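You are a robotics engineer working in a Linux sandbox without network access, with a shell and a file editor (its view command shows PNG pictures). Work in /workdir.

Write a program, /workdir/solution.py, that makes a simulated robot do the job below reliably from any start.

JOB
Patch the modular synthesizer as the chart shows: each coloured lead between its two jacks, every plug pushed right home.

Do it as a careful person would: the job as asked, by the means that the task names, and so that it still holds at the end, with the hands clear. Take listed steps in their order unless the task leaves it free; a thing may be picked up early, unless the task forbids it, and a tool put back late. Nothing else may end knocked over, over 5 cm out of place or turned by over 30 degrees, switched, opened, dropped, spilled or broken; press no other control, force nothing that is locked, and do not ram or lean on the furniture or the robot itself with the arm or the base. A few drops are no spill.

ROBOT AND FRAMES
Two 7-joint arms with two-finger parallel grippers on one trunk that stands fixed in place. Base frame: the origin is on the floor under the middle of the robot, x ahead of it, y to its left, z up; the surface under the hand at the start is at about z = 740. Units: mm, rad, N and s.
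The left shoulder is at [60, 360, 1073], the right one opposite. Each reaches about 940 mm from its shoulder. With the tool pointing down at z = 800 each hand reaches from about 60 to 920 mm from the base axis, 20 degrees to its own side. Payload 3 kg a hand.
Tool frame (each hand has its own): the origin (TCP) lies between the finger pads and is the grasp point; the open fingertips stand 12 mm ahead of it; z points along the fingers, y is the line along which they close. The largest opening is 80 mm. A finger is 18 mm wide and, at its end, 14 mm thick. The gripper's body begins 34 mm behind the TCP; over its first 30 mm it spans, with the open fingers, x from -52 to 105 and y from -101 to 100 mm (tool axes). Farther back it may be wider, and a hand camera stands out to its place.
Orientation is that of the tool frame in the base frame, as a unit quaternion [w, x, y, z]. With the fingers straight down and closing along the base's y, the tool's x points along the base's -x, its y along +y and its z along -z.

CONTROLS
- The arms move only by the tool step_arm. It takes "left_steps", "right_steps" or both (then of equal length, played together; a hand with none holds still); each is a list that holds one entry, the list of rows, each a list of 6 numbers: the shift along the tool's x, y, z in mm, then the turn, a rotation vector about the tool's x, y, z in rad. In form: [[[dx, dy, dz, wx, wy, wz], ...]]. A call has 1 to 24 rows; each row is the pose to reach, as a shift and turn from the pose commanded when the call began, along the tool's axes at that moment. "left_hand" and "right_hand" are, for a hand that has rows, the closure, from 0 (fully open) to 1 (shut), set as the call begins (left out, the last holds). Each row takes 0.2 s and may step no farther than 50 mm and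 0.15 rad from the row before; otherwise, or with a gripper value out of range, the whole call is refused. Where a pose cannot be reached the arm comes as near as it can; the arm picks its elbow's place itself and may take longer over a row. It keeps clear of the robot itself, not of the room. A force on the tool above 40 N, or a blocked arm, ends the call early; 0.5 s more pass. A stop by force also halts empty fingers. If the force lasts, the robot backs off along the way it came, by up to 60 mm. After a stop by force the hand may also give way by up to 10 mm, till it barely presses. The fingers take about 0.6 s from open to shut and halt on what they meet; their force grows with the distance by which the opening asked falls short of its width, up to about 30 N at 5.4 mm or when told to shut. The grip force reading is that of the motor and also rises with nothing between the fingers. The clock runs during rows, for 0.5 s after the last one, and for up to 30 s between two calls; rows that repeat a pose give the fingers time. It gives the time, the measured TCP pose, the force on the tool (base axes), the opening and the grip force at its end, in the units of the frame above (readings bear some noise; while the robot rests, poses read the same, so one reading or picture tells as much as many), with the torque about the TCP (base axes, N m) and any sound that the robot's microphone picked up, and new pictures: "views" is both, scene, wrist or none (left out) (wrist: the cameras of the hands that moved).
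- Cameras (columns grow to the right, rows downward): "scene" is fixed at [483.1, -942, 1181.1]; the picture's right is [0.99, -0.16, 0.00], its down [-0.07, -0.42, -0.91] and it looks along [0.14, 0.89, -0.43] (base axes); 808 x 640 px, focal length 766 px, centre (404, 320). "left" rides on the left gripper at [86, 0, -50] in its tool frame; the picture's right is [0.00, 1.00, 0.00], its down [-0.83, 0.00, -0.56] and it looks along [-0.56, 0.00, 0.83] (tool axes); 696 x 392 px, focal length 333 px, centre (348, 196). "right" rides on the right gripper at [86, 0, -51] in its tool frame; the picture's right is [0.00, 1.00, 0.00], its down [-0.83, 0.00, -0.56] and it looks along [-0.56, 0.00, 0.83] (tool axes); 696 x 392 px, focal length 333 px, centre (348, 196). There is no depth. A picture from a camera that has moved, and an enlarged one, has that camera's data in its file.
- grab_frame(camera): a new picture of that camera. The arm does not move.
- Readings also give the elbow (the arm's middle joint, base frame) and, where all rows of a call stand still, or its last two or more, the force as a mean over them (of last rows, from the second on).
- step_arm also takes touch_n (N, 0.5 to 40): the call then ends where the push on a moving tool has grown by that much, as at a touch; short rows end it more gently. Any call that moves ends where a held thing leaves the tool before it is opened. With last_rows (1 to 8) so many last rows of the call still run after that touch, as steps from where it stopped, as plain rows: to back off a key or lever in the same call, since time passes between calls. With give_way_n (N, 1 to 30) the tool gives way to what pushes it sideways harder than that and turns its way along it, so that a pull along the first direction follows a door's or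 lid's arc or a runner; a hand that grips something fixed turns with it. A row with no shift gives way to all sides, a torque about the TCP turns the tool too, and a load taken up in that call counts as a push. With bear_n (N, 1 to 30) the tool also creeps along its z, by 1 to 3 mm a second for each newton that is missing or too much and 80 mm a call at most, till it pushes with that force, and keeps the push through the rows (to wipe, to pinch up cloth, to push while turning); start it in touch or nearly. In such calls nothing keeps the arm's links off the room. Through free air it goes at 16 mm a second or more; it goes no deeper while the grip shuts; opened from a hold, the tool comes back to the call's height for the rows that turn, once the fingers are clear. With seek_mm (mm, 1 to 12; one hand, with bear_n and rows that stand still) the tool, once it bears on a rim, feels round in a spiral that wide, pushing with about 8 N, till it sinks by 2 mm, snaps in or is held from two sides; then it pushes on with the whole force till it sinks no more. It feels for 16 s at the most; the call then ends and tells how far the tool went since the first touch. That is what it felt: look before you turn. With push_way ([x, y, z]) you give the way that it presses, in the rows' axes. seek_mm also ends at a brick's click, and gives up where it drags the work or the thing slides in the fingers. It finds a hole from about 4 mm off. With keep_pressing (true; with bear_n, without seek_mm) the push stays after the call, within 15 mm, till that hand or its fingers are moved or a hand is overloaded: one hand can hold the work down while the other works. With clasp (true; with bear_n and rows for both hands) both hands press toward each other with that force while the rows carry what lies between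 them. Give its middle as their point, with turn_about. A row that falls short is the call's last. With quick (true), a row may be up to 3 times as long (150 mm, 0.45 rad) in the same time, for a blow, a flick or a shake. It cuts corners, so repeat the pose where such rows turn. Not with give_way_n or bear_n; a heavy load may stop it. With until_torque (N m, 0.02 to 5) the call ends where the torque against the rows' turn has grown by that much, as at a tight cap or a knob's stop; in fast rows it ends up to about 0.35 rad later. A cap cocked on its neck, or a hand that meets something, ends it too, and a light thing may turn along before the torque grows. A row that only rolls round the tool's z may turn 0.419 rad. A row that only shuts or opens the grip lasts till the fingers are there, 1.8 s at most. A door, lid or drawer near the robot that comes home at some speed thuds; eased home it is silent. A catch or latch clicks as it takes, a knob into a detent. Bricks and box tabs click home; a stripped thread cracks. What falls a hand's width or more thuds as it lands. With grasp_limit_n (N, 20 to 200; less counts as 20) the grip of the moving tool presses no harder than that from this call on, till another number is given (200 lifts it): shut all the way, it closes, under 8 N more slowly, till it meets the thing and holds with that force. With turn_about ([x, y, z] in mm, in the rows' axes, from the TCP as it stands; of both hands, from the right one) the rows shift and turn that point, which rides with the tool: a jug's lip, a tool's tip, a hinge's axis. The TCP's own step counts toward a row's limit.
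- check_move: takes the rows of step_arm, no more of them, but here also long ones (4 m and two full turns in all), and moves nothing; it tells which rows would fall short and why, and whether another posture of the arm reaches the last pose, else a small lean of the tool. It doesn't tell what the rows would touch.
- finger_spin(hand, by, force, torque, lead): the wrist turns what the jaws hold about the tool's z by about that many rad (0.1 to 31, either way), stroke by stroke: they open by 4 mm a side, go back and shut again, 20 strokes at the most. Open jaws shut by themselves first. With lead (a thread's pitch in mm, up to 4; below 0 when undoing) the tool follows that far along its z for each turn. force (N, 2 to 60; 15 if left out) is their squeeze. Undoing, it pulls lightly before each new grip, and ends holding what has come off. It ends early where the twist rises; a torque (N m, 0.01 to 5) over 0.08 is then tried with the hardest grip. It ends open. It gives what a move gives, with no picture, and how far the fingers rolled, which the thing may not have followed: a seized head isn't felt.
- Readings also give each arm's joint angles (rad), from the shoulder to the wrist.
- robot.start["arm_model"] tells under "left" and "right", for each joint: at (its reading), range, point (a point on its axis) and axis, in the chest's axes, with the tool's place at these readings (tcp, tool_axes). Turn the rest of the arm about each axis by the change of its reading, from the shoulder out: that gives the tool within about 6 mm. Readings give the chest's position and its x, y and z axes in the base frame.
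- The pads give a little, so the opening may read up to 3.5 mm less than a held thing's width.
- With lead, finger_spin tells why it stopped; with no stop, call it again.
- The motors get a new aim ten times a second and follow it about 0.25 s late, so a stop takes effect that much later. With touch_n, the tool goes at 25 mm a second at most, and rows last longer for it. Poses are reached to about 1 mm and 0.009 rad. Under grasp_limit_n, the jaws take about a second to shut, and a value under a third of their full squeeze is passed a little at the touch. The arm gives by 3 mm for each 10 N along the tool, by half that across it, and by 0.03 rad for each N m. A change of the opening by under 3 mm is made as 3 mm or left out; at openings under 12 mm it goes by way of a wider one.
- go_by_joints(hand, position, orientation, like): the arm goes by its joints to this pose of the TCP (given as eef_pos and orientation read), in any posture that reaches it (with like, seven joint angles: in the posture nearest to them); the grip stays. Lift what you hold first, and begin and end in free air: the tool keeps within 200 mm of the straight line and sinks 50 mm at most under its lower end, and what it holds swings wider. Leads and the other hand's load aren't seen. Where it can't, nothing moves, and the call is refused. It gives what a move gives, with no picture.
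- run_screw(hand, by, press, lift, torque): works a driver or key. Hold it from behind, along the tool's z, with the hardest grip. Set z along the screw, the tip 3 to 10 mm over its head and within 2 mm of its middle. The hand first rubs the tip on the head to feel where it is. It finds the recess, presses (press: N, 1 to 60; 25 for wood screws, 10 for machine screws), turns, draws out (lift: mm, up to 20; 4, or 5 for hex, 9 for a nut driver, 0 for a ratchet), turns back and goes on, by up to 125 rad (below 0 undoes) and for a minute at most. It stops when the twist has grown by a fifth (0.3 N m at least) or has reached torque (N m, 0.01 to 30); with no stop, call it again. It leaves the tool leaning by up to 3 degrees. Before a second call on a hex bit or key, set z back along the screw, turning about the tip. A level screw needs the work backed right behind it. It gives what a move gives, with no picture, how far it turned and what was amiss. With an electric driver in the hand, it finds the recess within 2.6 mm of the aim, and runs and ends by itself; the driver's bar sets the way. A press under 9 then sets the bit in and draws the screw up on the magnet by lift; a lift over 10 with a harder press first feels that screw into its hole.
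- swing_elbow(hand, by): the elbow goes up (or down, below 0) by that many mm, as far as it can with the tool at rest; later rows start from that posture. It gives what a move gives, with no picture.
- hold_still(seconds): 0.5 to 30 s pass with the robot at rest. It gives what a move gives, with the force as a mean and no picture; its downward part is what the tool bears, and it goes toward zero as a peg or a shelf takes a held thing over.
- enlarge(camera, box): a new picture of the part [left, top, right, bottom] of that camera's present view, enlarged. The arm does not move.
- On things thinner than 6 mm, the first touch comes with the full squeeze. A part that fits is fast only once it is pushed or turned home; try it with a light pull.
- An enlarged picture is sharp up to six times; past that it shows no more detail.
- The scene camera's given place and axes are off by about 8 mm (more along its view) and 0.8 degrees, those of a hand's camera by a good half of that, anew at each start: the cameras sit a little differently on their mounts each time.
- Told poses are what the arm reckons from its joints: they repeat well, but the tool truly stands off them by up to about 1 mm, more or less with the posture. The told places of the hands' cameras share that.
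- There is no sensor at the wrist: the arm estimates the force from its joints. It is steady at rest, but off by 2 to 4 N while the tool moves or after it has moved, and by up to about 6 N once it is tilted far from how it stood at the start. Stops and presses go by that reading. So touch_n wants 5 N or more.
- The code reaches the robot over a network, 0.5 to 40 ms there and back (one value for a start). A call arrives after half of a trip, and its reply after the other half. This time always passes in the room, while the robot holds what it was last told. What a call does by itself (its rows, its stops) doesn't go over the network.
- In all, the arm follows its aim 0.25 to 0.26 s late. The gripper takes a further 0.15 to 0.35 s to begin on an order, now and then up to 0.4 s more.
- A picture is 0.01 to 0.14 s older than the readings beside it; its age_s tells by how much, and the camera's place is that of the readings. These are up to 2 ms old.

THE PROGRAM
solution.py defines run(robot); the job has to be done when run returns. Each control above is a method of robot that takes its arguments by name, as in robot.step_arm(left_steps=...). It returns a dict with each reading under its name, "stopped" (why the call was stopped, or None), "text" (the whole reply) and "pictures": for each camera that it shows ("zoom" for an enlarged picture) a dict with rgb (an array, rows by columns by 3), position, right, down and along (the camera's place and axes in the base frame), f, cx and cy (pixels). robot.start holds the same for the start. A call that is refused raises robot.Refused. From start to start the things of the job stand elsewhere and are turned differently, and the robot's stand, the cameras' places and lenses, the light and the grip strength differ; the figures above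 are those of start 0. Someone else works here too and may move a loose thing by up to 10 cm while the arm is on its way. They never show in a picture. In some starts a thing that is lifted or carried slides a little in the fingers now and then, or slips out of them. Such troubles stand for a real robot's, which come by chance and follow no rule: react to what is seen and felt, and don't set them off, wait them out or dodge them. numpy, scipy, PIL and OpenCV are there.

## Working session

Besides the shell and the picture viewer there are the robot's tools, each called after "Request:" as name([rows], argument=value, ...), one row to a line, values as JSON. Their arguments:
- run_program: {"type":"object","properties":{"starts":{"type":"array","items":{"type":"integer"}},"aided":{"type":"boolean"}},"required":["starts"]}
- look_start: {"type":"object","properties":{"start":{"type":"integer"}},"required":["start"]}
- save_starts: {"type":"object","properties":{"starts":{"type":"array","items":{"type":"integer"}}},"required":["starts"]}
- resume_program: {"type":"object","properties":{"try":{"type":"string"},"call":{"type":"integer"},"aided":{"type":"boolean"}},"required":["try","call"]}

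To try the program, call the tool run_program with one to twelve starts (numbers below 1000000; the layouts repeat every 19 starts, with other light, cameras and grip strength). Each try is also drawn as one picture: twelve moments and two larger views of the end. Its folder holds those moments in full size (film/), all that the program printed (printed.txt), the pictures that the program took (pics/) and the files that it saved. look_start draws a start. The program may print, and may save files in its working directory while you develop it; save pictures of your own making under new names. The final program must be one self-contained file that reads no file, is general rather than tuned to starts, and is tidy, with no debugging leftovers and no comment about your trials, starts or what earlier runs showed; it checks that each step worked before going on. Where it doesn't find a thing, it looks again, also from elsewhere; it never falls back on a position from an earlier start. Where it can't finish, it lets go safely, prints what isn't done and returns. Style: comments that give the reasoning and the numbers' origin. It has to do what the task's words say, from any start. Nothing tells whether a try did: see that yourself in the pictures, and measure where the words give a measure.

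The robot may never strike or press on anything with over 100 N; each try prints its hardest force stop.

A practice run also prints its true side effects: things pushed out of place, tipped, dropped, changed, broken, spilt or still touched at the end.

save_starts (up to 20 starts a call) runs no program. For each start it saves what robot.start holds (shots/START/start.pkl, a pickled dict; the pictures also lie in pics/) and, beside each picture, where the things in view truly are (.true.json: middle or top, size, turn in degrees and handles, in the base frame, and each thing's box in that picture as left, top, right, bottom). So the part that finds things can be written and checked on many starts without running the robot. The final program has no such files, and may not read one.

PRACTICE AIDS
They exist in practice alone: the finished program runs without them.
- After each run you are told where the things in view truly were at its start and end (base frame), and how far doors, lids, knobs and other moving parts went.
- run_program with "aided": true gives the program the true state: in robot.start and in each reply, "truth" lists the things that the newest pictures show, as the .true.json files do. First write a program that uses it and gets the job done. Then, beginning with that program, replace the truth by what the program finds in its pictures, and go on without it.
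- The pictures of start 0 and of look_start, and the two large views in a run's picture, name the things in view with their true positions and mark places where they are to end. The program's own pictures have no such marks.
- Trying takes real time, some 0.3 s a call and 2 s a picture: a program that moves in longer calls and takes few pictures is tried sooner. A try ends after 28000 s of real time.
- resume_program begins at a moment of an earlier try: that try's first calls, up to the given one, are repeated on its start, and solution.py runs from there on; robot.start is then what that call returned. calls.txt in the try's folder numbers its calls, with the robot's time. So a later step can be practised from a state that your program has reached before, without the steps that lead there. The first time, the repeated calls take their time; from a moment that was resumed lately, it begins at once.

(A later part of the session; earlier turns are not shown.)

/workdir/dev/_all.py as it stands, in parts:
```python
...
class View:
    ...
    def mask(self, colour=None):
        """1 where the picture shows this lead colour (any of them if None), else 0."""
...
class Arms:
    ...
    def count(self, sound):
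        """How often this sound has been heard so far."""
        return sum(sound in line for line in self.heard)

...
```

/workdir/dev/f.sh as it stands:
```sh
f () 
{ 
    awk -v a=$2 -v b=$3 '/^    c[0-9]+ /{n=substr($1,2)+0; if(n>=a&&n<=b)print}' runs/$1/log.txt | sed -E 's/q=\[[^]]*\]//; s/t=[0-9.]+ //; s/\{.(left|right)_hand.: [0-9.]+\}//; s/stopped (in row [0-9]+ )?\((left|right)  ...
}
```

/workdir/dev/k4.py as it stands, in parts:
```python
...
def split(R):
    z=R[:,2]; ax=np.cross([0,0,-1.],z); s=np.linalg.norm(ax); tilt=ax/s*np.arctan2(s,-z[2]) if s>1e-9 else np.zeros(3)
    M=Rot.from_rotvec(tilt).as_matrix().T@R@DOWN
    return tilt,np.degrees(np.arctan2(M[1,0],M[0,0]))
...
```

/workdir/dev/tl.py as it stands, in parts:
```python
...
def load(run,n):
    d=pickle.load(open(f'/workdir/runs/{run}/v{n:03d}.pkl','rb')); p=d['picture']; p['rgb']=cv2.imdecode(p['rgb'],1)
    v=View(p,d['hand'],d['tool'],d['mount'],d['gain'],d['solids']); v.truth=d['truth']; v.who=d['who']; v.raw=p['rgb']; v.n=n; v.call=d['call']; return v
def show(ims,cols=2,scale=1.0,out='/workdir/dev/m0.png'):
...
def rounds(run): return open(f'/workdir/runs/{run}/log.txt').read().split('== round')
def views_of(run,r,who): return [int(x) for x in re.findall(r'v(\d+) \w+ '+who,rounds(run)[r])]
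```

Request:
resume_program(try="017_start5", call=94)

```text
start 5: the program ran to its end; ended at 158 s after 6 calls; force stops 0; side effects: wj purple lead b is still touched; picture: runs/019_start5/film.png
truly, at the start (base frame, mm): blue patch lead middle [864.0, 348.0, 743.0]; blue plug middle [788.0, 413.0, 746.0], turned 60.0 degrees; blue plug middle [769.0, 380.0, 746.0], turned 60.0 degrees; yellow patch lead middle [609.0, 293.0, 743.0]; yellow plug middle [513.0, 263.0, 746.0], turned 119.0 degrees; yellow plug middle [532.0, 229.0, 746.0], turned 119.0 degrees; purple patch lead middle [847.0, 244.0, 743.0]; purple plug middle [755.0, 282.0, 746.0], turned 78.0 degrees; purple plug middle [747.0, 245.0, 746.0], turned 78.0 degrees; green patch lead middle [647.0, -316.0, 743.0]; green plug middle [552.0, -284.0, 746.0], turned 83.0 degrees; green plug middle [547.0, -322.0, 746.0], turned 83.0 degrees; orange patch lead middle [844.0, -417.0, 743.0]; orange plug middle [752.0, -376.0, 746.0], turned 76.0 degrees; orange plug middle [743.0, -413.0, 746.0], turned 76.0 degrees; red patch lead middle [704.0, -425.0, 743.0]
truly, at the end (base frame, mm): blue patch lead middle [864.0, 348.0, 743.0]; blue plug middle [788.0, 413.0, 746.0], turned 60.0 degrees; blue plug middle [769.0, 380.0, 746.0], turned 60.0 degrees; yellow patch lead middle [609.0, 293.0, 743.0]; yellow plug middle [513.0, 263.0, 746.0], turned 119.0 degrees; yellow plug middle [532.0, 229.0, 746.0], turned 119.0 degrees; purple patch lead middle [589.0, -79.0, 889.0]; purple plug middle [659.0, -141.0, 803.0], turned -97.0 degrees; purple plug middle [546.0, -92.0, 941.0], turned -102.0 degrees; green patch lead middle [647.0, -316.0, 743.0]; orange patch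 lead middle [844.0, -417.0, 743.0]; orange plug middle [752.0, -376.0, 746.0], turned 76.0 degrees; orange plug middle [743.0, -413.0, 746.0], turned 76.0 degrees; red patch lead middle [704.0, -425.0, 743.0]; modular synthesizer middle [704.0, -55.0, 767.0], turned -89.0 degrees; modulator rate knob middle [751.0, -88.0, 799.0], turned to 135.0 degrees (shut 0.0, open 270.0)
truly, parts that move: modulator rate knob turns from 0 (shut) to 270 (open) degrees: 135 at the start, 135 to 135 on the way, 135 at the end
[ 0.27  0.13  0.28  2.48 -0.07  0.55  0.83] [ 0.11  0.15  0.25  2.36  1.45  0.69 -2.26] [[466.0, -111.0, 883.0], [476.0, -114.0, 889.0], [490.0, -111.0, 899.0], [512.0, -106.0, 915.0], [543.0, -105.0, 936.0]]
REFUSED it found no way there; nothing moved
[ 0.27  0.13  0.28  2.48 -0.07  0.55  0.83] [ 0.11  0.15  0.25  2.36  1.45  0.69 -2.26] [[466.0, -111.0, 883.0], [476.0, -114.0, 889.0], [490.0, -111.0, 899.0], [512.0, -106.0, 915.0], [543.0, -105.0, 936.0]]
REFUSED it found no way there; nothing moved
[ 0.27  0.13  0.28  2.48 -0.07  0.55  0.83] [ 0.11  0.15  0.25  2.36  1.45  0.69 -2.26] [[466.0, -111.0, 883.0], [476.0, -114.0, 889.0], [490.0, -111.0, 899.0], [512.0, -106.0, 915.0], [543.0, -105.0, 936.0]]
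REFUSED it found no way there; nothing moved
[ 0.27  0.13  0.28  2.48 -0.07  0.55  0.83] [ 0.11  0.15  0.25  2.36  1.45  0.69 -2.26] [[466.0, -111.0, 883.0], [476.0, -114.0, 889.0], [490.0, -111.0, 899.0], [512.0, -106.0, 915.0], [543.0, -105.0, 936.0]]
REFUSED it found no way there; nothing moved
half ok [177.1, -318.9, 1375.2]
half ok [185.2, -328.1, 1373.1]
```

```bash
cd /workdir; python3 dev/sum.py 017_start2 017_start6 017_start12 017_start0 017_start14 017_start10 | cut -c1-200
```

```text
#### 017_start2
r5 c235 blue a- j15 L 473 412 746 141 0 plug  !! l:F40 N (readings are from after stop)
r10 c459 orange a- j7 R 509 -351 746 -152 0 plug  !! fingers closed to 15.0 mm, which is not orange lead
r11 c490 orange a- j7 R 515 -336 746 -144 0 plug  !! fingers closed to 14.3 mm, which is not orange lead
r12 c521 orange a- j- R 528 -323 746 -138 0 plug PIN !! fingers closed to 15.3 mm, which is not orange lead
r13 c552 orange a- j7 R 548 -316 746 -150 0 plug  !! fingers closed to 14.6 mm, which is not orange lead
r14 c583 orange a- j7 R 564 -317 746 -165 0 plug PIN !! fingers closed to 15.0 mm, which is not orange lead
r15 c614 orange a- j- R 575 -311 745 -166 0 plug PIN !! fingers closed to 15.0 mm, which is not orange lead
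r16 c645 orange a- j7 R 586 -299 746 -159 0 plug  !! r:F40 N (readings are from after stop)
r17 c672 orange a- j- R 599 -294 746 -159 0 plug  !! fingers closed to 15.0 mm, which is not orange lead
r18 c703 orange a- j7 R 612 -298 746 -174 0 plug PIN !! fingers closed to 14.6 mm, which is not orange lead
r19 c734 orange a- j- R 630 -299 746 175 20 plug  !! fingers closed to 17.0 mm, which is not orange lead
r20 c765 yellow a- j- L 552 370 746 133 0 plug 
END seated [1, 5, 6, 8, 10, 11, 12, 15] real 2476 s
#### 017_start6
r3 c131 blue a- j15 L 510 319 744 -168 0 plug  !! l:F40 N (readings are from after stop)
r8 c362 red a- j5 R 562 -372 744 165 0 plug  !! fingers closed to 15.7 mm, which is not red lead
r9 c393 red a- j- R 584 -383 744 162 0 plug  !! fingers closed to 15.5 mm, which is not red lead
r10 c424 red a- j- R 598 -385 745 168 0 plug  !! fingers closed to 15.0 mm, which is not red lead
r11 c455 red a- j5 R 620 -401 744 161 0 plug  !! fingers closed to 14.6 mm, which is not red lead
r12 c486 red a- j5 R 627 -413 744 151 0 plug  !! fingers closed to 14.4 mm, which is not red lead
r15 c618 red a- j5 R 647 -414 744 159 0 plug PIN !! fingers closed to 15.2 mm, which is not red lead
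r16 c649 red a- j- R 661 -427 744 151 0 plug PIN !! r:F40 N (readings are from after stop)
r19 c776 red a- j5 R 650 -420 744 151 0 plug PIN !! fingers closed to 15.3 mm, which is not red lead
r20 c807 red a- j- R 660 -433 744 144 0 plug PIN !! fingers closed to 15.0 mm, which is not red lead
END seated [1, 2, 3, 6, 7, 8, 11, 12, 13, 15] real 2820 s
#### 017_start12
r6 c285 blue a15 j- -  [in T -0.72] ok
r7 c325 blue a15 j- R 579 -85 745 125 40 plug 
r10 c441 red a5 j10 L 460 -11 746 -159 0 plug  !! l:blk-fore
r11 c465 red a5 j- L 474 -19 747 178 0 plug 
r16 c678 orange a7 j13 L 510 -85 746 168 0 plug  [in F 2.95] ok (chk 2 m1.0 z-1.7 s1.0) (chk 8 m0.59 z-0.6 s1.0) (chk 8 m0.66 z5. s1.0) {home ['heard: snap']} (chk 8 m0.5 z-0.5 s0.8)
END seated [1, 2, 3, 5, 6, 7, 8, 10, 11, 12, 13, 15] real 31
#### 017_start0
r2 c79 purple a11 j- -  [in F 4.0] ok
r3 c118 purple a11 j- -  [in T 1.37] !! r:F40 N (readings are from after stop)
r4 c153 purple a- j- R 760 -273 742 -7 0 cord PIN !! fingers find no room beside purple lead
r5 c174 green a- j1 R 519 -208 745 169 0 plug PIN !! l:F47 N (readings are from after stop)
r6 c206 green a- j6 L 437 91 745 142 0 plug PIN !! r:F40 N (readings are from after stop)
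r7 c240 green a- j6 L 409 223 745 156 0 plug PIN !! l:F40 N (readings are from after stop)
r8 c260 green a- j- L 422 218 745 157 0 plug PIN !! r:F41 N (readings are from after stop)
r16 c657 yellow a3 j- -  [in F 2.04] ok
r17 c703 yellow a3 j- -  [in F 4.7] ok
r18 c749 yellow a3 j- -  [in F 2.37] ok
r19 c795 yellow a3 j- -  [in F 4.88] ok
r20 c841 yellow a3 j- -  [in F 6.37] ok
END seated [1, 3, 6, 8, 11, 12, 15] real 3449 s
#### 017_start14
r1 c24 purple a- j11 L 496 159 746 -175 0 plug  !! l:F40 N (readings are from after stop)
r6 c236 blue a- j15 L 520 236 746 172 0 plug  !! l:F40 N (readings are from after stop)
r14 c602 orange a7 j- -  [in T -1.81] ok (chk 5 m0.98 z1.8 s1.0) (chk 2 m1.0 z2.9 s1.0) (chk 3 m1.0 z2.1 s1.0) (chk 1 m1.0 z1.9 s1.0) {home ['heard: snap']} {home ['heard: snap']}
r15 c689 orange a7 j- -  [in T 0.78] ok
r16 c738 orange a7 j- -  [in F 1.82] ok
r17 c788 orange a7 j- -  [in T 0.14] ok
r18 c837 orange a7 j- -  [in F 1.52] ok (chk 10 m0.94 z-1.6 s1.0)
r19 c887 orange a7 j- -  [in T -0.63] ok
r20 c935 orange a7 j- -  [in T -1.18] ok (chk 3 m1.0 z-1.7 s1.0)
END seated [1, 2, 3, 5, 6, 7, 8, 10, 11, 12, 15] real 3708 s
#### 017_start10
r1 c22 green a- j1 R 545 -267 746 -157 0 plug PIN !! r:F40 N (readings are from after stop)
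r2 c39 green a- j1 R 530 -232 746 -156 0 plug PIN !! left hand fell short of its goal !! rec left hand fell short of its goal
r3 c70 !! left hand fell short of its goal !! rec left hand fell short of its goal
r4 c84 !! left hand fell short of its goal !! rec left hand fell short of its goal
r5 c99 !! left hand fell short of its goal !! rec left hand fell short of its goal
r6 c113 !! left hand fell short of its goal !! rec left hand fell short of its goal
r13 c432 orange a- j- R 769 -370 746 163 0 plug 
r15 c511 orange a13 j- R 562 -140 745 -157 0 plug 
r16 c530 orange a13 j- R 557 -113 746 -165 0 plug 
r17 c548 orange a13 j- R 554 -144 745 -159 0 plug 
r18 c566 orange a13 j- R 556 -113 746 -167 0 plug 
r19 c584 orange a13 j- R 555 -144 745 -160 0 plug 
r20 c602 orange a13 j- R 554 -112 746 -167 0 plug 
END seated [1, 5, 6, 10, 12, 13, 15] real 2187 s
```

```bash
cd /workdir/dev; cat > t14.py <<'E'
from tl import *
import glob
for run in sorted(glob.glob('/workdir/runs/01[5-7]_start*')):
    run=run.split('/')[-1]
    try: R=rounds(run)
    except: continue
    for k,r in enumerate(R):
        n=r.count('    aimed')
        if n>1:
            w=re.findall(r'pick . p=.*? op=(\S+)',r); t=re.findall(r'TROUBLE (.{0,40})',r)
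            print(run,k,n,w[-2:],t[:1])
E
python3 t14.py; cat > t15.py <<'E'
from tl import *
ims=[]
for run,r in (('017_start2',10),('017_start2',14),('017_start6',8),('017_start6',11)):
    v=load(run,views_of(run,r,'aim')[0]); ims.append(v)
show(ims,2,1.0)
E
python3 t15.py
```

```text
017_start14 13 2 ['0.0', '10.0'] []
017_start2 10 2 ['15.0', '20.1'] ['the fingers closed to 15.0 mm, which is ']
017_start2 11 2 ['14.3', '20.4'] ['the fingers closed to 14.3 mm, which is ']
017_start2 12 2 ['15.3', '20.1'] ['the fingers closed to 15.3 mm, which is ']
017_start2 13 2 ['14.6', '19.7'] ['the fingers closed to 14.6 mm, which is ']
017_start2 14 2 ['15.0', '20.1'] ['the fingers closed to 15.0 mm, which is ']
017_start2 15 2 ['15.0', '20.1'] ['the fingers closed to 15.0 mm, which is ']
017_start2 16 2 ['0.0'] ['stopped in row 9 (right hand): the force']
017_start2 17 2 ['15.0', '19.7'] ['the fingers closed to 15.0 mm, which is ']
017_start2 18 2 ['14.6', '19.7'] ['the fingers closed to 14.6 mm, which is ']
017_start2 19 2 ['17.0', '27.9'] ['the fingers closed to 17.0 mm, which is ']
017_start3 20 2 ['0.0', '10.0'] []
017_start6 8 2 ['15.7', '19.8'] ['the fingers closed to 15.7 mm, which is ']
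017_start6 9 2 ['15.5', '20.5'] ['the fingers closed to 15.5 mm, which is ']
017_start6 10 2 ['15.0', '20.0'] ['the fingers closed to 15.0 mm, which is ']
017_start6 11 2 ['14.6', '19.5'] ['the fingers closed to 14.6 mm, which is ']
017_start6 12 2 ['14.4', '20.4'] ['the fingers closed to 14.4 mm, which is ']
017_start6 15 2 ['15.2', '20.2'] ['the fingers closed to 15.2 mm, which is ']
017_start6 16 2 ['0.0'] ['stopped in row 8 (right hand): the force']
017_start6 19 2 ['15.3', '20.4'] ['the fingers closed to 15.3 mm, which is ']
017_start6 20 2 ['15.0', '20.0'] ['the fingers closed to 15.0 mm, which is ']
```

View /workdir/dev/m0.png

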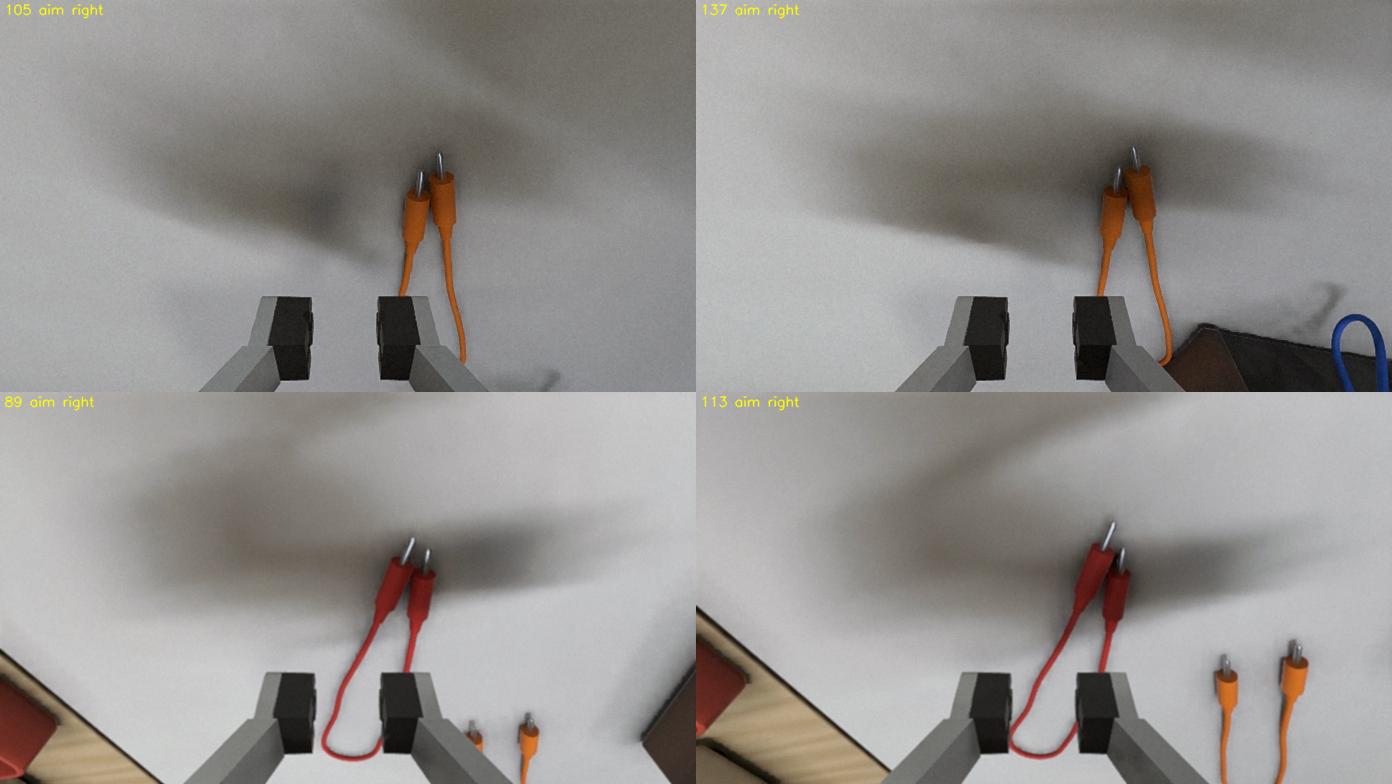

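```bash
cd /workdir/dev; ls ../runs/017_start0/s0[6-9]*.jpg ../runs/017_start14/s0[5-9]*.jpg; cat > t15.py <<'E'
from tl import *
ims=[]
for run,rs in (('017_start0',(2,16,18)),('017_start14',(14,16,19))):
  for r in rs:
    ns=views_of(run,r,'survey')
    vs=[load(run,n) for n in ns[:4]]
    col={'017_start0':'purple' if r==2 else 'yellow','017_start14':'orange'}[run]
    v=max(vs,key=lambda v:v.mask(col).sum()); ims.append(v)
show(ims,2,1.0)
E
python3 t15.py
```

```text
../runs/017_start0/s0600_insert.jpg
../runs/017_start0/s0657_insert.jpg
../runs/017_start0/s0692_insert.jpg
../runs/017_start0/s0738_insert.jpg
../runs/017_start0/s0784_insert.jpg
../runs/017_start0/s0830_insert.jpg
../runs/017_start0/s0876_insert.jpg
../runs/017_start14/s0545_insert.jpg
../runs/017_start14/s0602_insert.jpg
../runs/017_start14/s0635_insert.jpg
../runs/017_start14/s0723_insert.jpg
../runs/017_start14/s0773_insert.jpg
../runs/017_start14/s0822_insert.jpg
../runs/017_start14/s0872_insert.jpg
../runs/017_start14/s0920_insert.jpg
../runs/017_start14/s0968_insert.jpg
```

View /workdir/dev/m0.png

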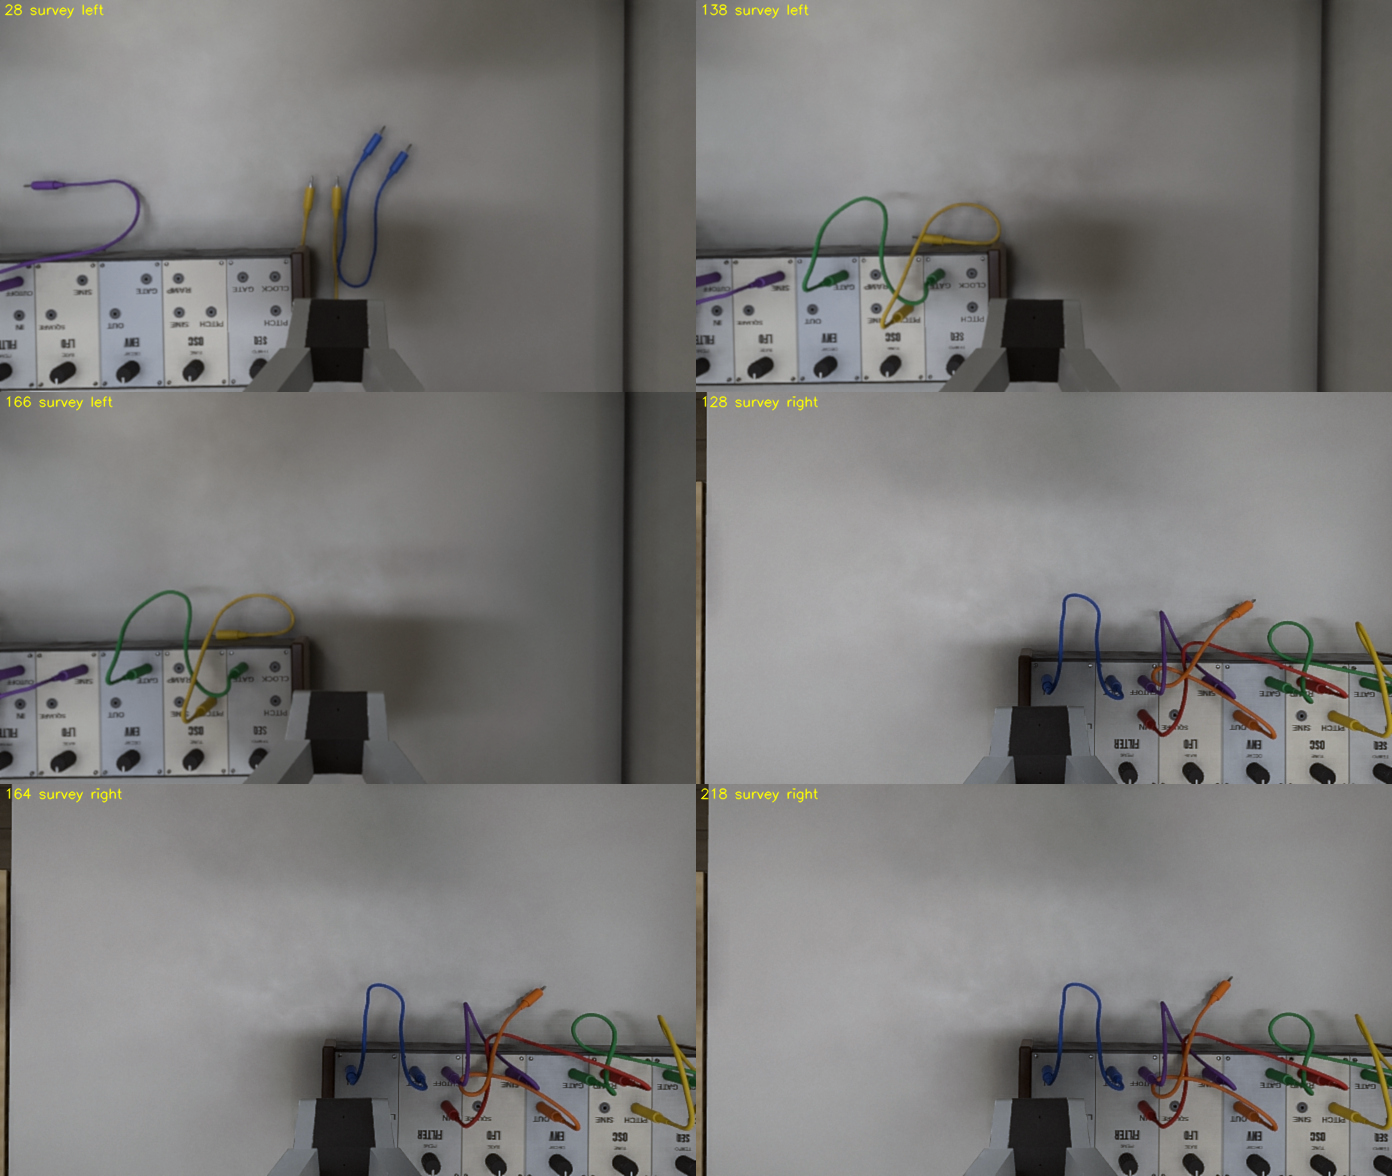

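```bash
cd /workdir; . dev/f.sh; f 017_start0 135 206 | cut -c1-110; grep -n "TROUBLE" runs/017_start0/log.txt | cut -c1-420 | head -3; ls runs/017_start0/s0[12]*
```

```text
 c136 insert R p=[607.5 -87.8 848. ] F=[ 0.1 1.2 -0.1] op=9.9 ey=-355 
 c138 insert R p=[607.8 -85.1 835.5] F=[ 0.6 -0.2 -1.5] op=9.9 ey=-352 
 c139 insert R p=[608.1 -86.3 819.2] F=[-0.3 -1. 1. ] op=9.9 ey=-350 {'bear_n': 12, 'seek_mm': 4} ['the right 
 c141 press R p=[608.1 -86.3 819.1] F=[-2.1 -2. 7.1] op=9.9 ey=-350 
 c142 press R p=[608.1 -86. 818.1] F=[-2. -3.3 11.2] op=9.9 ey=-349 
 c143 press R p=[608. -86.1 818. ] F=[-1.9 -1.9 12.9] op=9.9 ey=-350 
 c144 press R p=[607.8 -86.3 818.2] F=[ 1.4 -0.9 0. ] op=9.9 ey=-349 the force on the tool passed its limit at
 c146 lift R p=[ 608.5 -86.1 1085.6] F=[-0.1 0.5 -3. ] op=9.9 ey=-343 ['heard: pop'] 
 c147 lift R p=[ 501.7 -86.4 1084.7] F=[ 1.2 0.2 -2.2] op=9.9 ey=-280 
 c148 unwind R p=[ 442.1 79.9 1085.5] F=[ 1.3 0.1 -2. ] op=9.9 ey=-282 {'hand': 'right'} 
 c149 put_down R p=[ 441.5 -218.9 804.4] F=[-0.5 1. -2.9] op=9.9 ey=-319 
 c150 put_down R p=[ 443.4 -219.5 779.4] F=[ 0. 0.4 -0.4] op=9.9 ey=-312 {'touch_n': 6} TOUCH
 c151 put_down R p=[ 443.3 -219.5 779.4] F=[ 0.8 0.6 -2.1] op=29.9 ey=-312 
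 c152 put_down R p=[ 440.5 -220.5 960.5] F=[ 1.2 0.9 -2.7] op=29.9 ey=-348 
 c153 unwind R p=[ 430. -470.5 1149.6] F=[ 1.7 1.1 -1.4] op=29.9 ey=-312 {'hand': 'right'} 
 c154 look_from L p=[ 559.5 259.9 1049. ] F=[0.3 2. 2.4] op=0.0 ey=368 {'left_hand': 1.0, 'right_hand': 1.0} 
 c154 look_from R p=[ 560.2 -259.8 1049.1] F=[ 1.8 0.8 -2.2] op=0.0 ey=-368 {'left_hand': 1.0, 'right_hand': 1
 c157 look_from L p=[ 620.5 261.1 1051.3] F=[1.6 1.4 1.6] op=0.0 ey=353 {'left_hand': 1.0, 'right_hand': 1.0} 
 c157 look_from R p=[ 620. -260.7 1050.1] F=[ 0.5 -0.3 -2.1] op=0.0 ey=-353 {'left_hand': 1.0, 'right_hand': 1
 c160 unwind L p=[ 429.9 420.2 1149. ] F=[ 1.4 -0.7 1.3] op=0.0 ey=307 {'hand': 'left'} 
 c161 pick R p=[ 690.3 -267.2 996.1] F=[ 1.7 -0.4 -1.2] op=0.0 ey=-390 
 c162 pick R p=[ 760.4 -272.3 942.6] F=[ 0. 0.8 -2.7] op=0.0 ey=-423 
 c163 aim R p=[ 763.9 -239.6 821.8] F=[ 0.6 0.4 -2.2] op=20.0 ey=-411 
 c165 aim R p=[ 755.7 -307.7 823.6] F=[-0.7 1.3 -0.4] op=20.0 ey=-442 
 c167 straddle R p=[ 759.7 -272.7 797.2] F=[ 2.3 -1.3 -3.2] op=20.0 ey=-425 
 c168 straddle R p=[ 759.6 -273.4 767.5] F=[ 1.6 -1.9 -1.2] op=20.0 ey=-424 
 c169 straddle R p=[ 760.2 -273.2 763.2] F=[ 1.4 0.9 -0.4] op=20.0 ey=-423 {'touch_n': 6} TOUCH
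 c171 withdraw R p=[ 760.2 -273.3 763.3] F=[ 1.4 0.9 -0.2] op=20.0 ey=-423 
 c172 withdraw R p=[ 759.9 -273.5 812.8] F=[ 0.5 0.8 -3. ] op=20.0 ey=-426 
 c173 withdraw R p=[ 760.2 -273.3 1000. ] F=[ 1.3 -0.3 -1.2] op=20.0 ey=-416 
 c174 unwind R p=[ 429.9 -470.5 1150.1] F=[ 1.5 0.4 -2.7] op=20.0 ey=-311 {'hand': 'right'} 
 c175 look_from L p=[ 560. 260.6 1051.4] F=[1.6 1.4 2.1] op=0.0 ey=368 {'left_hand': 1.0, 'right_hand': 1.0} 
 c175 look_from R p=[ 559.3 -258.9 1049.9] F=[ 1.1 -1.5 -2.4] op=0.0 ey=-369 {'left_hand': 1.0, 'right_hand': 
 c178 look_from L p=[ 619.8 260.1 1050. ] F=[0.7 0.7 1.9] op=0.0 ey=353 {'left_hand': 1.0, 'right_hand': 1.0} 
 c178 look_from R p=[ 620.3 -260.3 1050.4] F=[ 0.7 -1.3 -1.7] op=0.0 ey=-353 {'left_hand': 1.0, 'right_hand': 
 c181 unwind L p=[ 429.5 420.3 1150.5] F=[1.9 0.4 0.7] op=0.0 ey=306 {'hand': 'left'} 
 c182 pick R p=[ 518.8 -209.4 942.4] F=[ 0.6 -0.4 -1.8] op=0.0 ey=-335 
 c183 aim R p=[ 512.7 -242.6 823.2] F=[ 0.4 -0.1 -0.6] op=20.0 ey=-365 
 c185 aim R p=[ 526. -174.2 821.5] F=[ 0.7 -0.3 -0.9] op=20.0 ey=-342 
 c187 straddle R p=[ 519.6 -207.3 796.6] F=[ 0.6 0.7 -1.9] op=20.0 ey=-352 
 c188 straddle R p=[ 518.3 -208.7 768. ] F=[ 1.8 -0.1 -1.4] op=20.0 ey=-350 
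 c189 straddle R p=[ 519.2 -208.9 752.7] F=[ 1.5 0.8 -1.9] op=20.0 ey=-347 {'touch_n': 6} TOUCH
 c190 pick R p=[ 519.3 -209. 752.7] F=[ 1.5 0.8 -1.9] op=10.1 ey=-347 
 c191 hold_case L p=[670.6 -0.9 953.7] F=[3.6 0.1 0.3] op=0.0 ey=291 
 c192 hold_case L p=[672.9 -0.1 808.8] F=[ 0.8 -1.8 1.5] op=0.0 ey=278 
 c193 hold_case L p=[672.6 -1.2 804.6] F=[-1.2 0.8 3.4] op=9.9 ey=276 {'bear_n': 18, 'keep_pressing': True} th
 c195 withdraw L p=[673.1 -0.9 804.5] F=[ 0.2 -0.6 0. ] op=20.0 ey=277 
 c196 withdraw L p=[672.7 -0.5 854.5] F=[1.1 0.2 1. ] op=20.0 ey=282 
 c197 withdraw L p=[672.8 -0.4 998.6] F=[0.7 0.2 1.8] op=20.0 ey=291 
 c198 unwind L p=[ 430.3 420.2 1150.2] F=[ 2. -2.4 1.9] op=20.0 ey=307 {'hand': 'left'} 
 c199 lift R p=[ 518.7 -209. 1085. ] F=[ 0.3 -0.5 -2. ] op=10.1 ey=-320 
 c200 lift R p=[ 503.3 -209.4 1084.8] F=[ 2.2 -0.3 -3. ] op=10.1 ey=-317 
 c201 unwind R p=[ 442.2 -220. 1085.4] F=[ 2.6 1. -1.4] op=10.1 ey=-345 {'hand': 'right'} 
 c202 put_down R p=[441.5 80.7 805.9] F=[ 1.3 -0.2 -1. ] op=10.1 ey=-228 
 c203 put_down R p=[441.7 79.8 756.1] F=[-0.2 1. -1.2] op=10.1 ey=-211 {'touch_n': 6} 
 c204 put_down R p=[441.7 79.8 756.2] F=[-0.2 1.1 -1.1] op=30.2 ey=-211 
 c205 put_down R p=[444.3 80.2 961. ] F=[ 0. 0.7 -3.5] op=30.2 ey=-268 
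 c206 unwind R p=[ 429.3 -470.1 1150.5] F=[-0.1 1.3 -2.5] op=30.2 ey=-312 {'hand': 'right'} 
175:TROUBLE stopped in row 2 (right hand): the force on the tool passed its limit at 40 N (the readings are from after the stop); the commanded pose is now the measured one | ['time_s: 251.9', "right joints allow a turn about the tool's z of: [5.236, -1.92]", 'stops so far: 1, the hardest at 40 N', 'stopped in row 2 (right hand): the force on the tool passed its limit at 40 N (the readings are from after the stop); t
204:TROUBLE the fingers find no room beside the purple lead | ['time_s: 308.3', "right joints allow a turn about the tool's z of: [5.236, -1.222]", 'stops so far: 1, the hardest at 40 N', "stopped in row 5 (right hand): the force on the tool changed by as much as was asked; the commanded pose now lies on the row's line, as far along as the tool got"]
233:TROUBLE stopped in row 6 (left hand): the force on the tool passed its limit at 47 N (the readings are from after the stop); the commanded pose is now the measured one | ['time_s: 354.6', "left joints allow a turn about the tool's z of: [4.712, -1.92]", 'stops so far: 2, the hardest at 47 N', 'stopped in row 6 (left hand): the force on the tool passed its limit at 47 N (the readings are from after the stop); the 
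runs/017_start0/s0113_insert.jpg
runs/017_start0/s0145_trouble.jpg
runs/017_start0/s0170_trouble.jpg
runs/017_start0/s0194_trouble.jpg
runs/017_start0/s0229_trouble.jpg
runs/017_start0/s0256_trouble.jpg
runs/017_start0/s0280_trouble.jpg
```

```bash
cd /workdir/dev; cat > t15.py <<'E'
from tl import *
ims=[]
run='017_start0'
for n in views_of(run,4,'survey')[:2]+views_of(run,4,'aim')[:1]+views_of(run,9,'survey')[:1]:
    v=load(run,n); v.draw=np.clip(v.rgb,0,255).astype(np.uint8).copy()
    v.draw[v.mask('purple')>0]=(255,0,255)
    ims.append(v)
show(ims,2,1.0)
E
python3 t15.py
```

```text
(no output)
```

View /workdir/dev/m0.png

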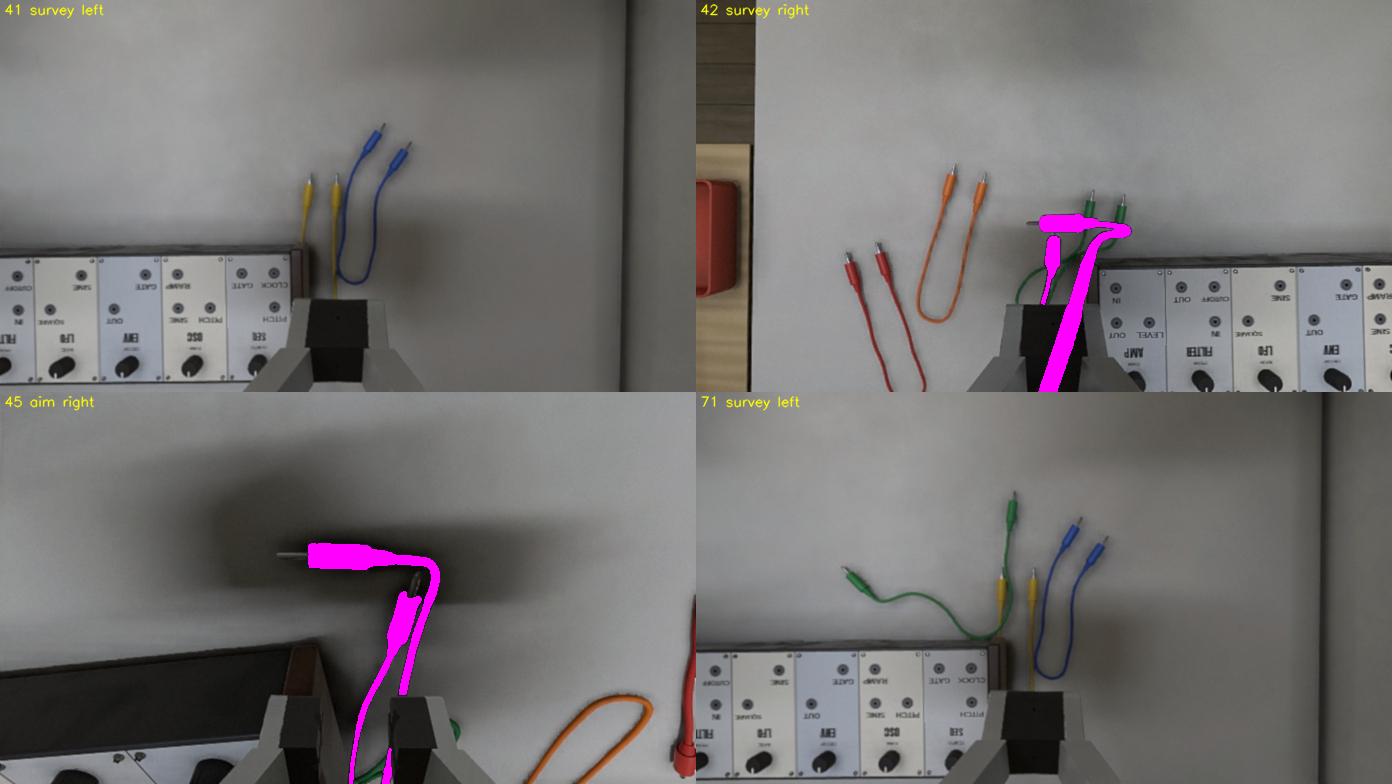

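```bash
cd /workdir/dev; cat > t15.py <<'E'
from tl import *
ims=[]
for n in ('s0145_trouble','s0170_trouble','s0194_trouble','s0229_trouble'):
    im=cv2.imread(f'../runs/017_start0/{n}.jpg')[...,::-1]; ims.append(im[60:500,150:750])
show(ims,2,1.2)
E
python3 t15.py; cd ..; grep -n "pop" runs/017_start*/log.txt | grep -v "unplug\|TROUBLE" | sed -E 's/q=\[[^]]*\]//' | cut -c1-170
```

```text
runs/017_start0/log.txt:176:    c146 t=254.7 lift R p=[ 608.5  -86.1 1085.6] F=[-0.1  0.5 -3. ] op=9.9  ey=-343  ['heard: pop'] 
```

View /workdir/dev/m0.png

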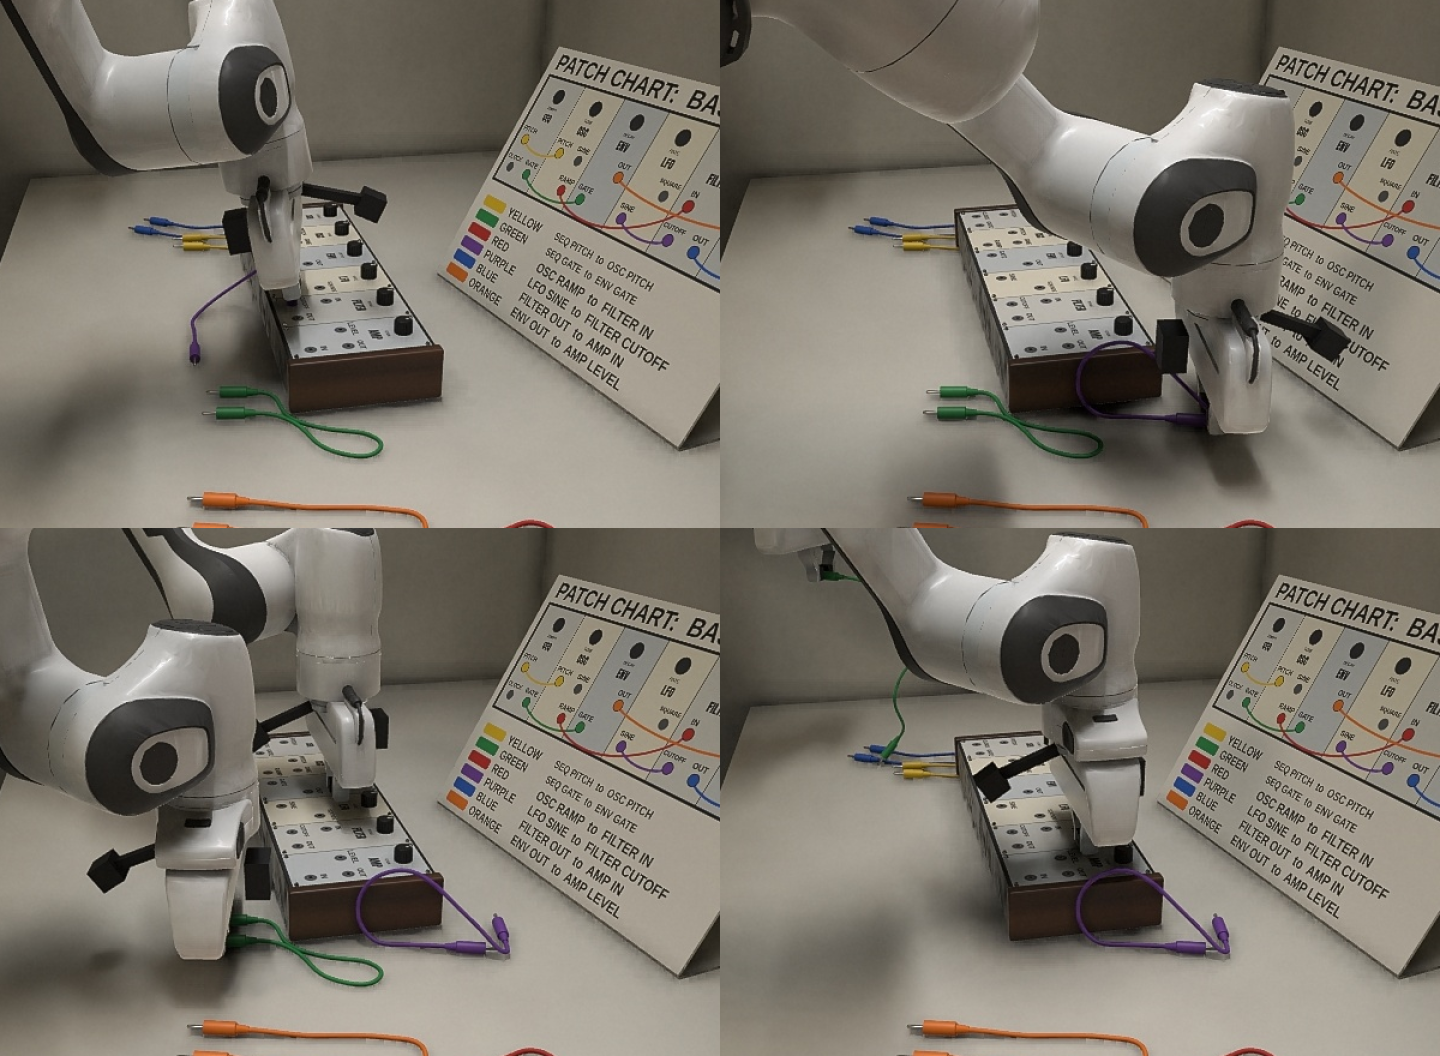

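```bash
cd /workdir; ALL=1 python3 dev/sum.py 017_start3 017_start17 | cut -c1-190
```

```text
#### 017_start3
r1 c25 green a- j1 R 478 -277 745 -161 0 plug PIN [in F 5.37] ok
r2 c82 green a1 j6 R 398 102 745 -152 0 plug  [in F 3.39] ok
r3 c128 purple a- j11 L 517 202 745 172 0 plug PIN !! l:F40 N (readings are from after stop)
r4 c145 purple a- j- L 531 200 745 171 0 plug PIN
r5 c172 purple a- j11 L 422 136 745 111 0 plug  [in F 5.21] ok
r6 c222 purple a11 j8 L 417 -23 745 129 0 plug  [in F 4.52] ok
r7 c269 blue a- j15 L 565 376 745 -177 0 plug  [in F 4.86] ok
r8 c320 blue a15 j12 R 406 -201 745 -164 0 plug  !! r:F40 N (readings are from after stop)
r9 c338 blue a15 j- R 419 -197 745 -164 0 plug 
r10 c356 blue a15 j12 R 397 -174 745 -179 0 plug  [in F 5.41] ok
r11 c405 red a- j5 R 507 -481 745 -161 0 plug  [in F 9.54] {pressed False} {home ['heard: snap']}
r12 c458 red a5 j10 R 405 28 745 -130 0 plug  [in F 4.8] ok
r13 c506 orange a- j7 R 622 -364 745 179 0 plug  [in F 7.13] ok
r14 c558 orange a7 j13 R 433 -45 745 -157 0 plug  [in T 1.1] ok
r15 c605 yellow a- j3 L 430 237 745 158 0 plug  [in F 5.36] ok
r16 c655 yellow a3 j2 L 454 71 745 -177 0 plug  !! l:blk-fore
r17 c679 yellow a3 j2 L 446 81 745 169 0 plug  !! l:blk-fore
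r18 c702 yellow a3 j- L 457 68 745 138 0 plug 
r19 c720 yellow a3 j2 L 435 107 745 170 0 plug  [in F 3.98] ok (chk 5 m0.0 z0. s0.0) (chk 2 m0.98 z-1.6 s1.0) (chk 3 m0.63 z-1.7 s1.0) (chk 5 m0.0 z0. s0.0) (chk 5 m0.0 z0. s0.0)
r20 c793 red a10 j5 L 525 -26 745 -175 0 plug  [in F 1.93] ok (chk 8 m0.39 z-0.1 s0.68)
END seated [1, 2, 3, 5, 6, 7, 8, 10, 11, 12, 13, 15] real 34
#### 017_start17
r1 c24 purple a- j11 L 539 133 745 -180 0 plug PIN !! l:held thing left tool
r2 c54 purple a- j11 L 541 168 745 -167 0 plug PIN [in F 5.13] ok
r3 c114 purple a11 j8 R 599 -162 745 -130 -15 plug  [in F 9.39] {pressed False} {home ['heard: snap']}
r4 c182 green a- j1 R 525 -293 745 -174 0 plug PIN [in F 5.16] ok
r5 c244 green a1 j6 R 463 35 745 173 0 plug  [in F -3.01] {pressed False} {home ['heard: snap']}
r6 c290 blue a- j15 L 485 334 745 -175 0 plug  [in F 3.63] ok
r7 c341 blue a15 j12 L 547 -150 745 173 0 plug  [in F 4.32] ok
r8 c391 red a- j5 R 655 -532 745 175 0 plug  [in F 7.21] ok
r9 c448 red a5 j10 L 470 -55 745 -151 0 plug  !! red plug does not sit right in left hand
r10 c479 red a5 j- L 484 -56 745 -177 0 plug 
r11 c497 red a5 j10 L 458 -30 745 166 0 plug  [in T 1.58] ok
r12 c542 orange a- j7 R 509 -396 745 -159 0 plug  [in F 3.46] ok
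r13 c595 orange a7 j13 L 511 -50 745 138 0 plug  [in T 0.27] ok
r14 c641 yellow a- j3 L 692 300 745 -156 0 plug  [in F 6.16] ok
r15 c696 yellow a3 j2 L 498 55 745 -156 0 plug  !! l:blk
r16 c720 yellow a3 j2 L 521 53 745 -174 0 plug  [in F 2.77] ok (chk 13 m1.0 z-1.6 s1.0) (chk 15 m0.96 z-1.9 s1.0)
END seated [1, 2, 3, 5, 6, 7, 8, 10, 11, 12, 13, 15] real 32
```

```bash
cd /workdir; . dev/f.sh; f 017_start3 432 458 | cut -c1-150; grep -n "insert red" runs/017_start3/log.txt; cd dev; cat > t15.py <<'E'
from tl import *
ims=[]
run='017_start3'
for n in views_of(run,11,'insert')[-2:]: ims.append(load(run,n))
for r in (12,13,14,16):
    ims.append(load(run,views_of(run,r,'survey')[0]))
show(ims,2,1.0)
E
python3 t15.py
```

```text
 c432 trail L p=[ 442.6 42. 1094. ] F=[-1.9 -1.8 0.4] op=10.2 ey=282 
 c433 trail L p=[ 404.2 66.9 1084.7] F=[-2. 0.7 -0.2] op=10.2 ey=315 
 c434 trail L p=[ 405.5 66.5 1034.8] F=[-2. -0.1 1.2] op=10.2 ey=308 
 c435 insert L p=[604.8 72.6 903.1] F=[-1.5 -0.4 0.2] op=10.2 ey=324 
 c437 insert L p=[603.8 74.1 849.4] F=[-1.9 0. 1.8] op=10.2 ey=320 
 c439 insert L p=[603.4 74.2 832.6] F=[-1.3 -0.2 2. ] op=10.2 ey=318 
 c440 insert L p=[602.5 75.1 825.6] F=[-1.5 -0.6 10.1] op=10.4 ey=317 {'bear_n': 12, 'seek_mm': 4} ['the left tool went 
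 c442 press L p=[604. 74.8 824.3] F=[ 1.2 -0.4 14.6] op=10.4 ey=317 
 c443 press L p=[605.9 75.2 822.6] F=[ 4.3 0.1 15.2] op=10.4 ey=317 
 c444 press L p=[603.1 76.3 813.3] F=[-2.9 2.4 5.9] op=10.4 ey=316 
 c445 press L p=[602.7 76.1 812.6] F=[-3.8 2.6 11.1] op=10.4 ey=316 
 c446 relax L p=[602.6 76.1 812.6] F=[-1.6 2.2 11.9] op=10.4 ey=316 
 c447 insert L p=[602.3 76.6 813.1] F=[-2.1 2.4 1.7] op=19.0 ey=317 
 c448 press_home L p=[604.5 73.7 831.5] F=[-1. 0.1 -0.5] op=19.4 ey=324 
 c449 press_home L p=[604.5 73.8 831.5] F=[-0.9 0.1 -0.6] op=0.0 ey=324 
 c450 press L p=[604.5 73.8 827.9] F=[-0.8 -0.3 -1.3] op=0.0 ey=323 
 c451 press L p=[604.7 73.9 824.6] F=[-2.2 0.3 0.2] op=0.0 ey=323 
 c452 press L p=[603.8 74. 820.9] F=[-1.5 -0.3 1. ] op=0.0 ey=323 
 c453 press L p=[603.9 74.1 817.9] F=[-1.5 0.3 0.2] op=0.0 ey=322 
 c454 relax L p=[603.9 74.1 817.9] F=[-1.5 0.2 0. ] op=0.0 ey=322 
 c455 press_home L p=[603.9 74.5 818.1] F=[-1.6 1.5 1.2] op=18.7 ey=323 
 c456 rise L p=[603.8 73.8 862.6] F=[-1.6 -0.5 0.7] op=19.0 ey=328 
 c457 rise L p=[604.2 74.7 987.1] F=[-1.4 0.7 0. ] op=19.0 ey=332 
513:    insert red 5 snap False proud 9.54 off [-1.6  0.7 -4.5] match 1.0
572:    insert red 10 snap False proud 4.8 off [-0.6 -1.4 -9.2] match 1.0
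977:    insert red 5 snap False proud 1.93 off [ -0.3   0.3 -12.1] match 1.0
```

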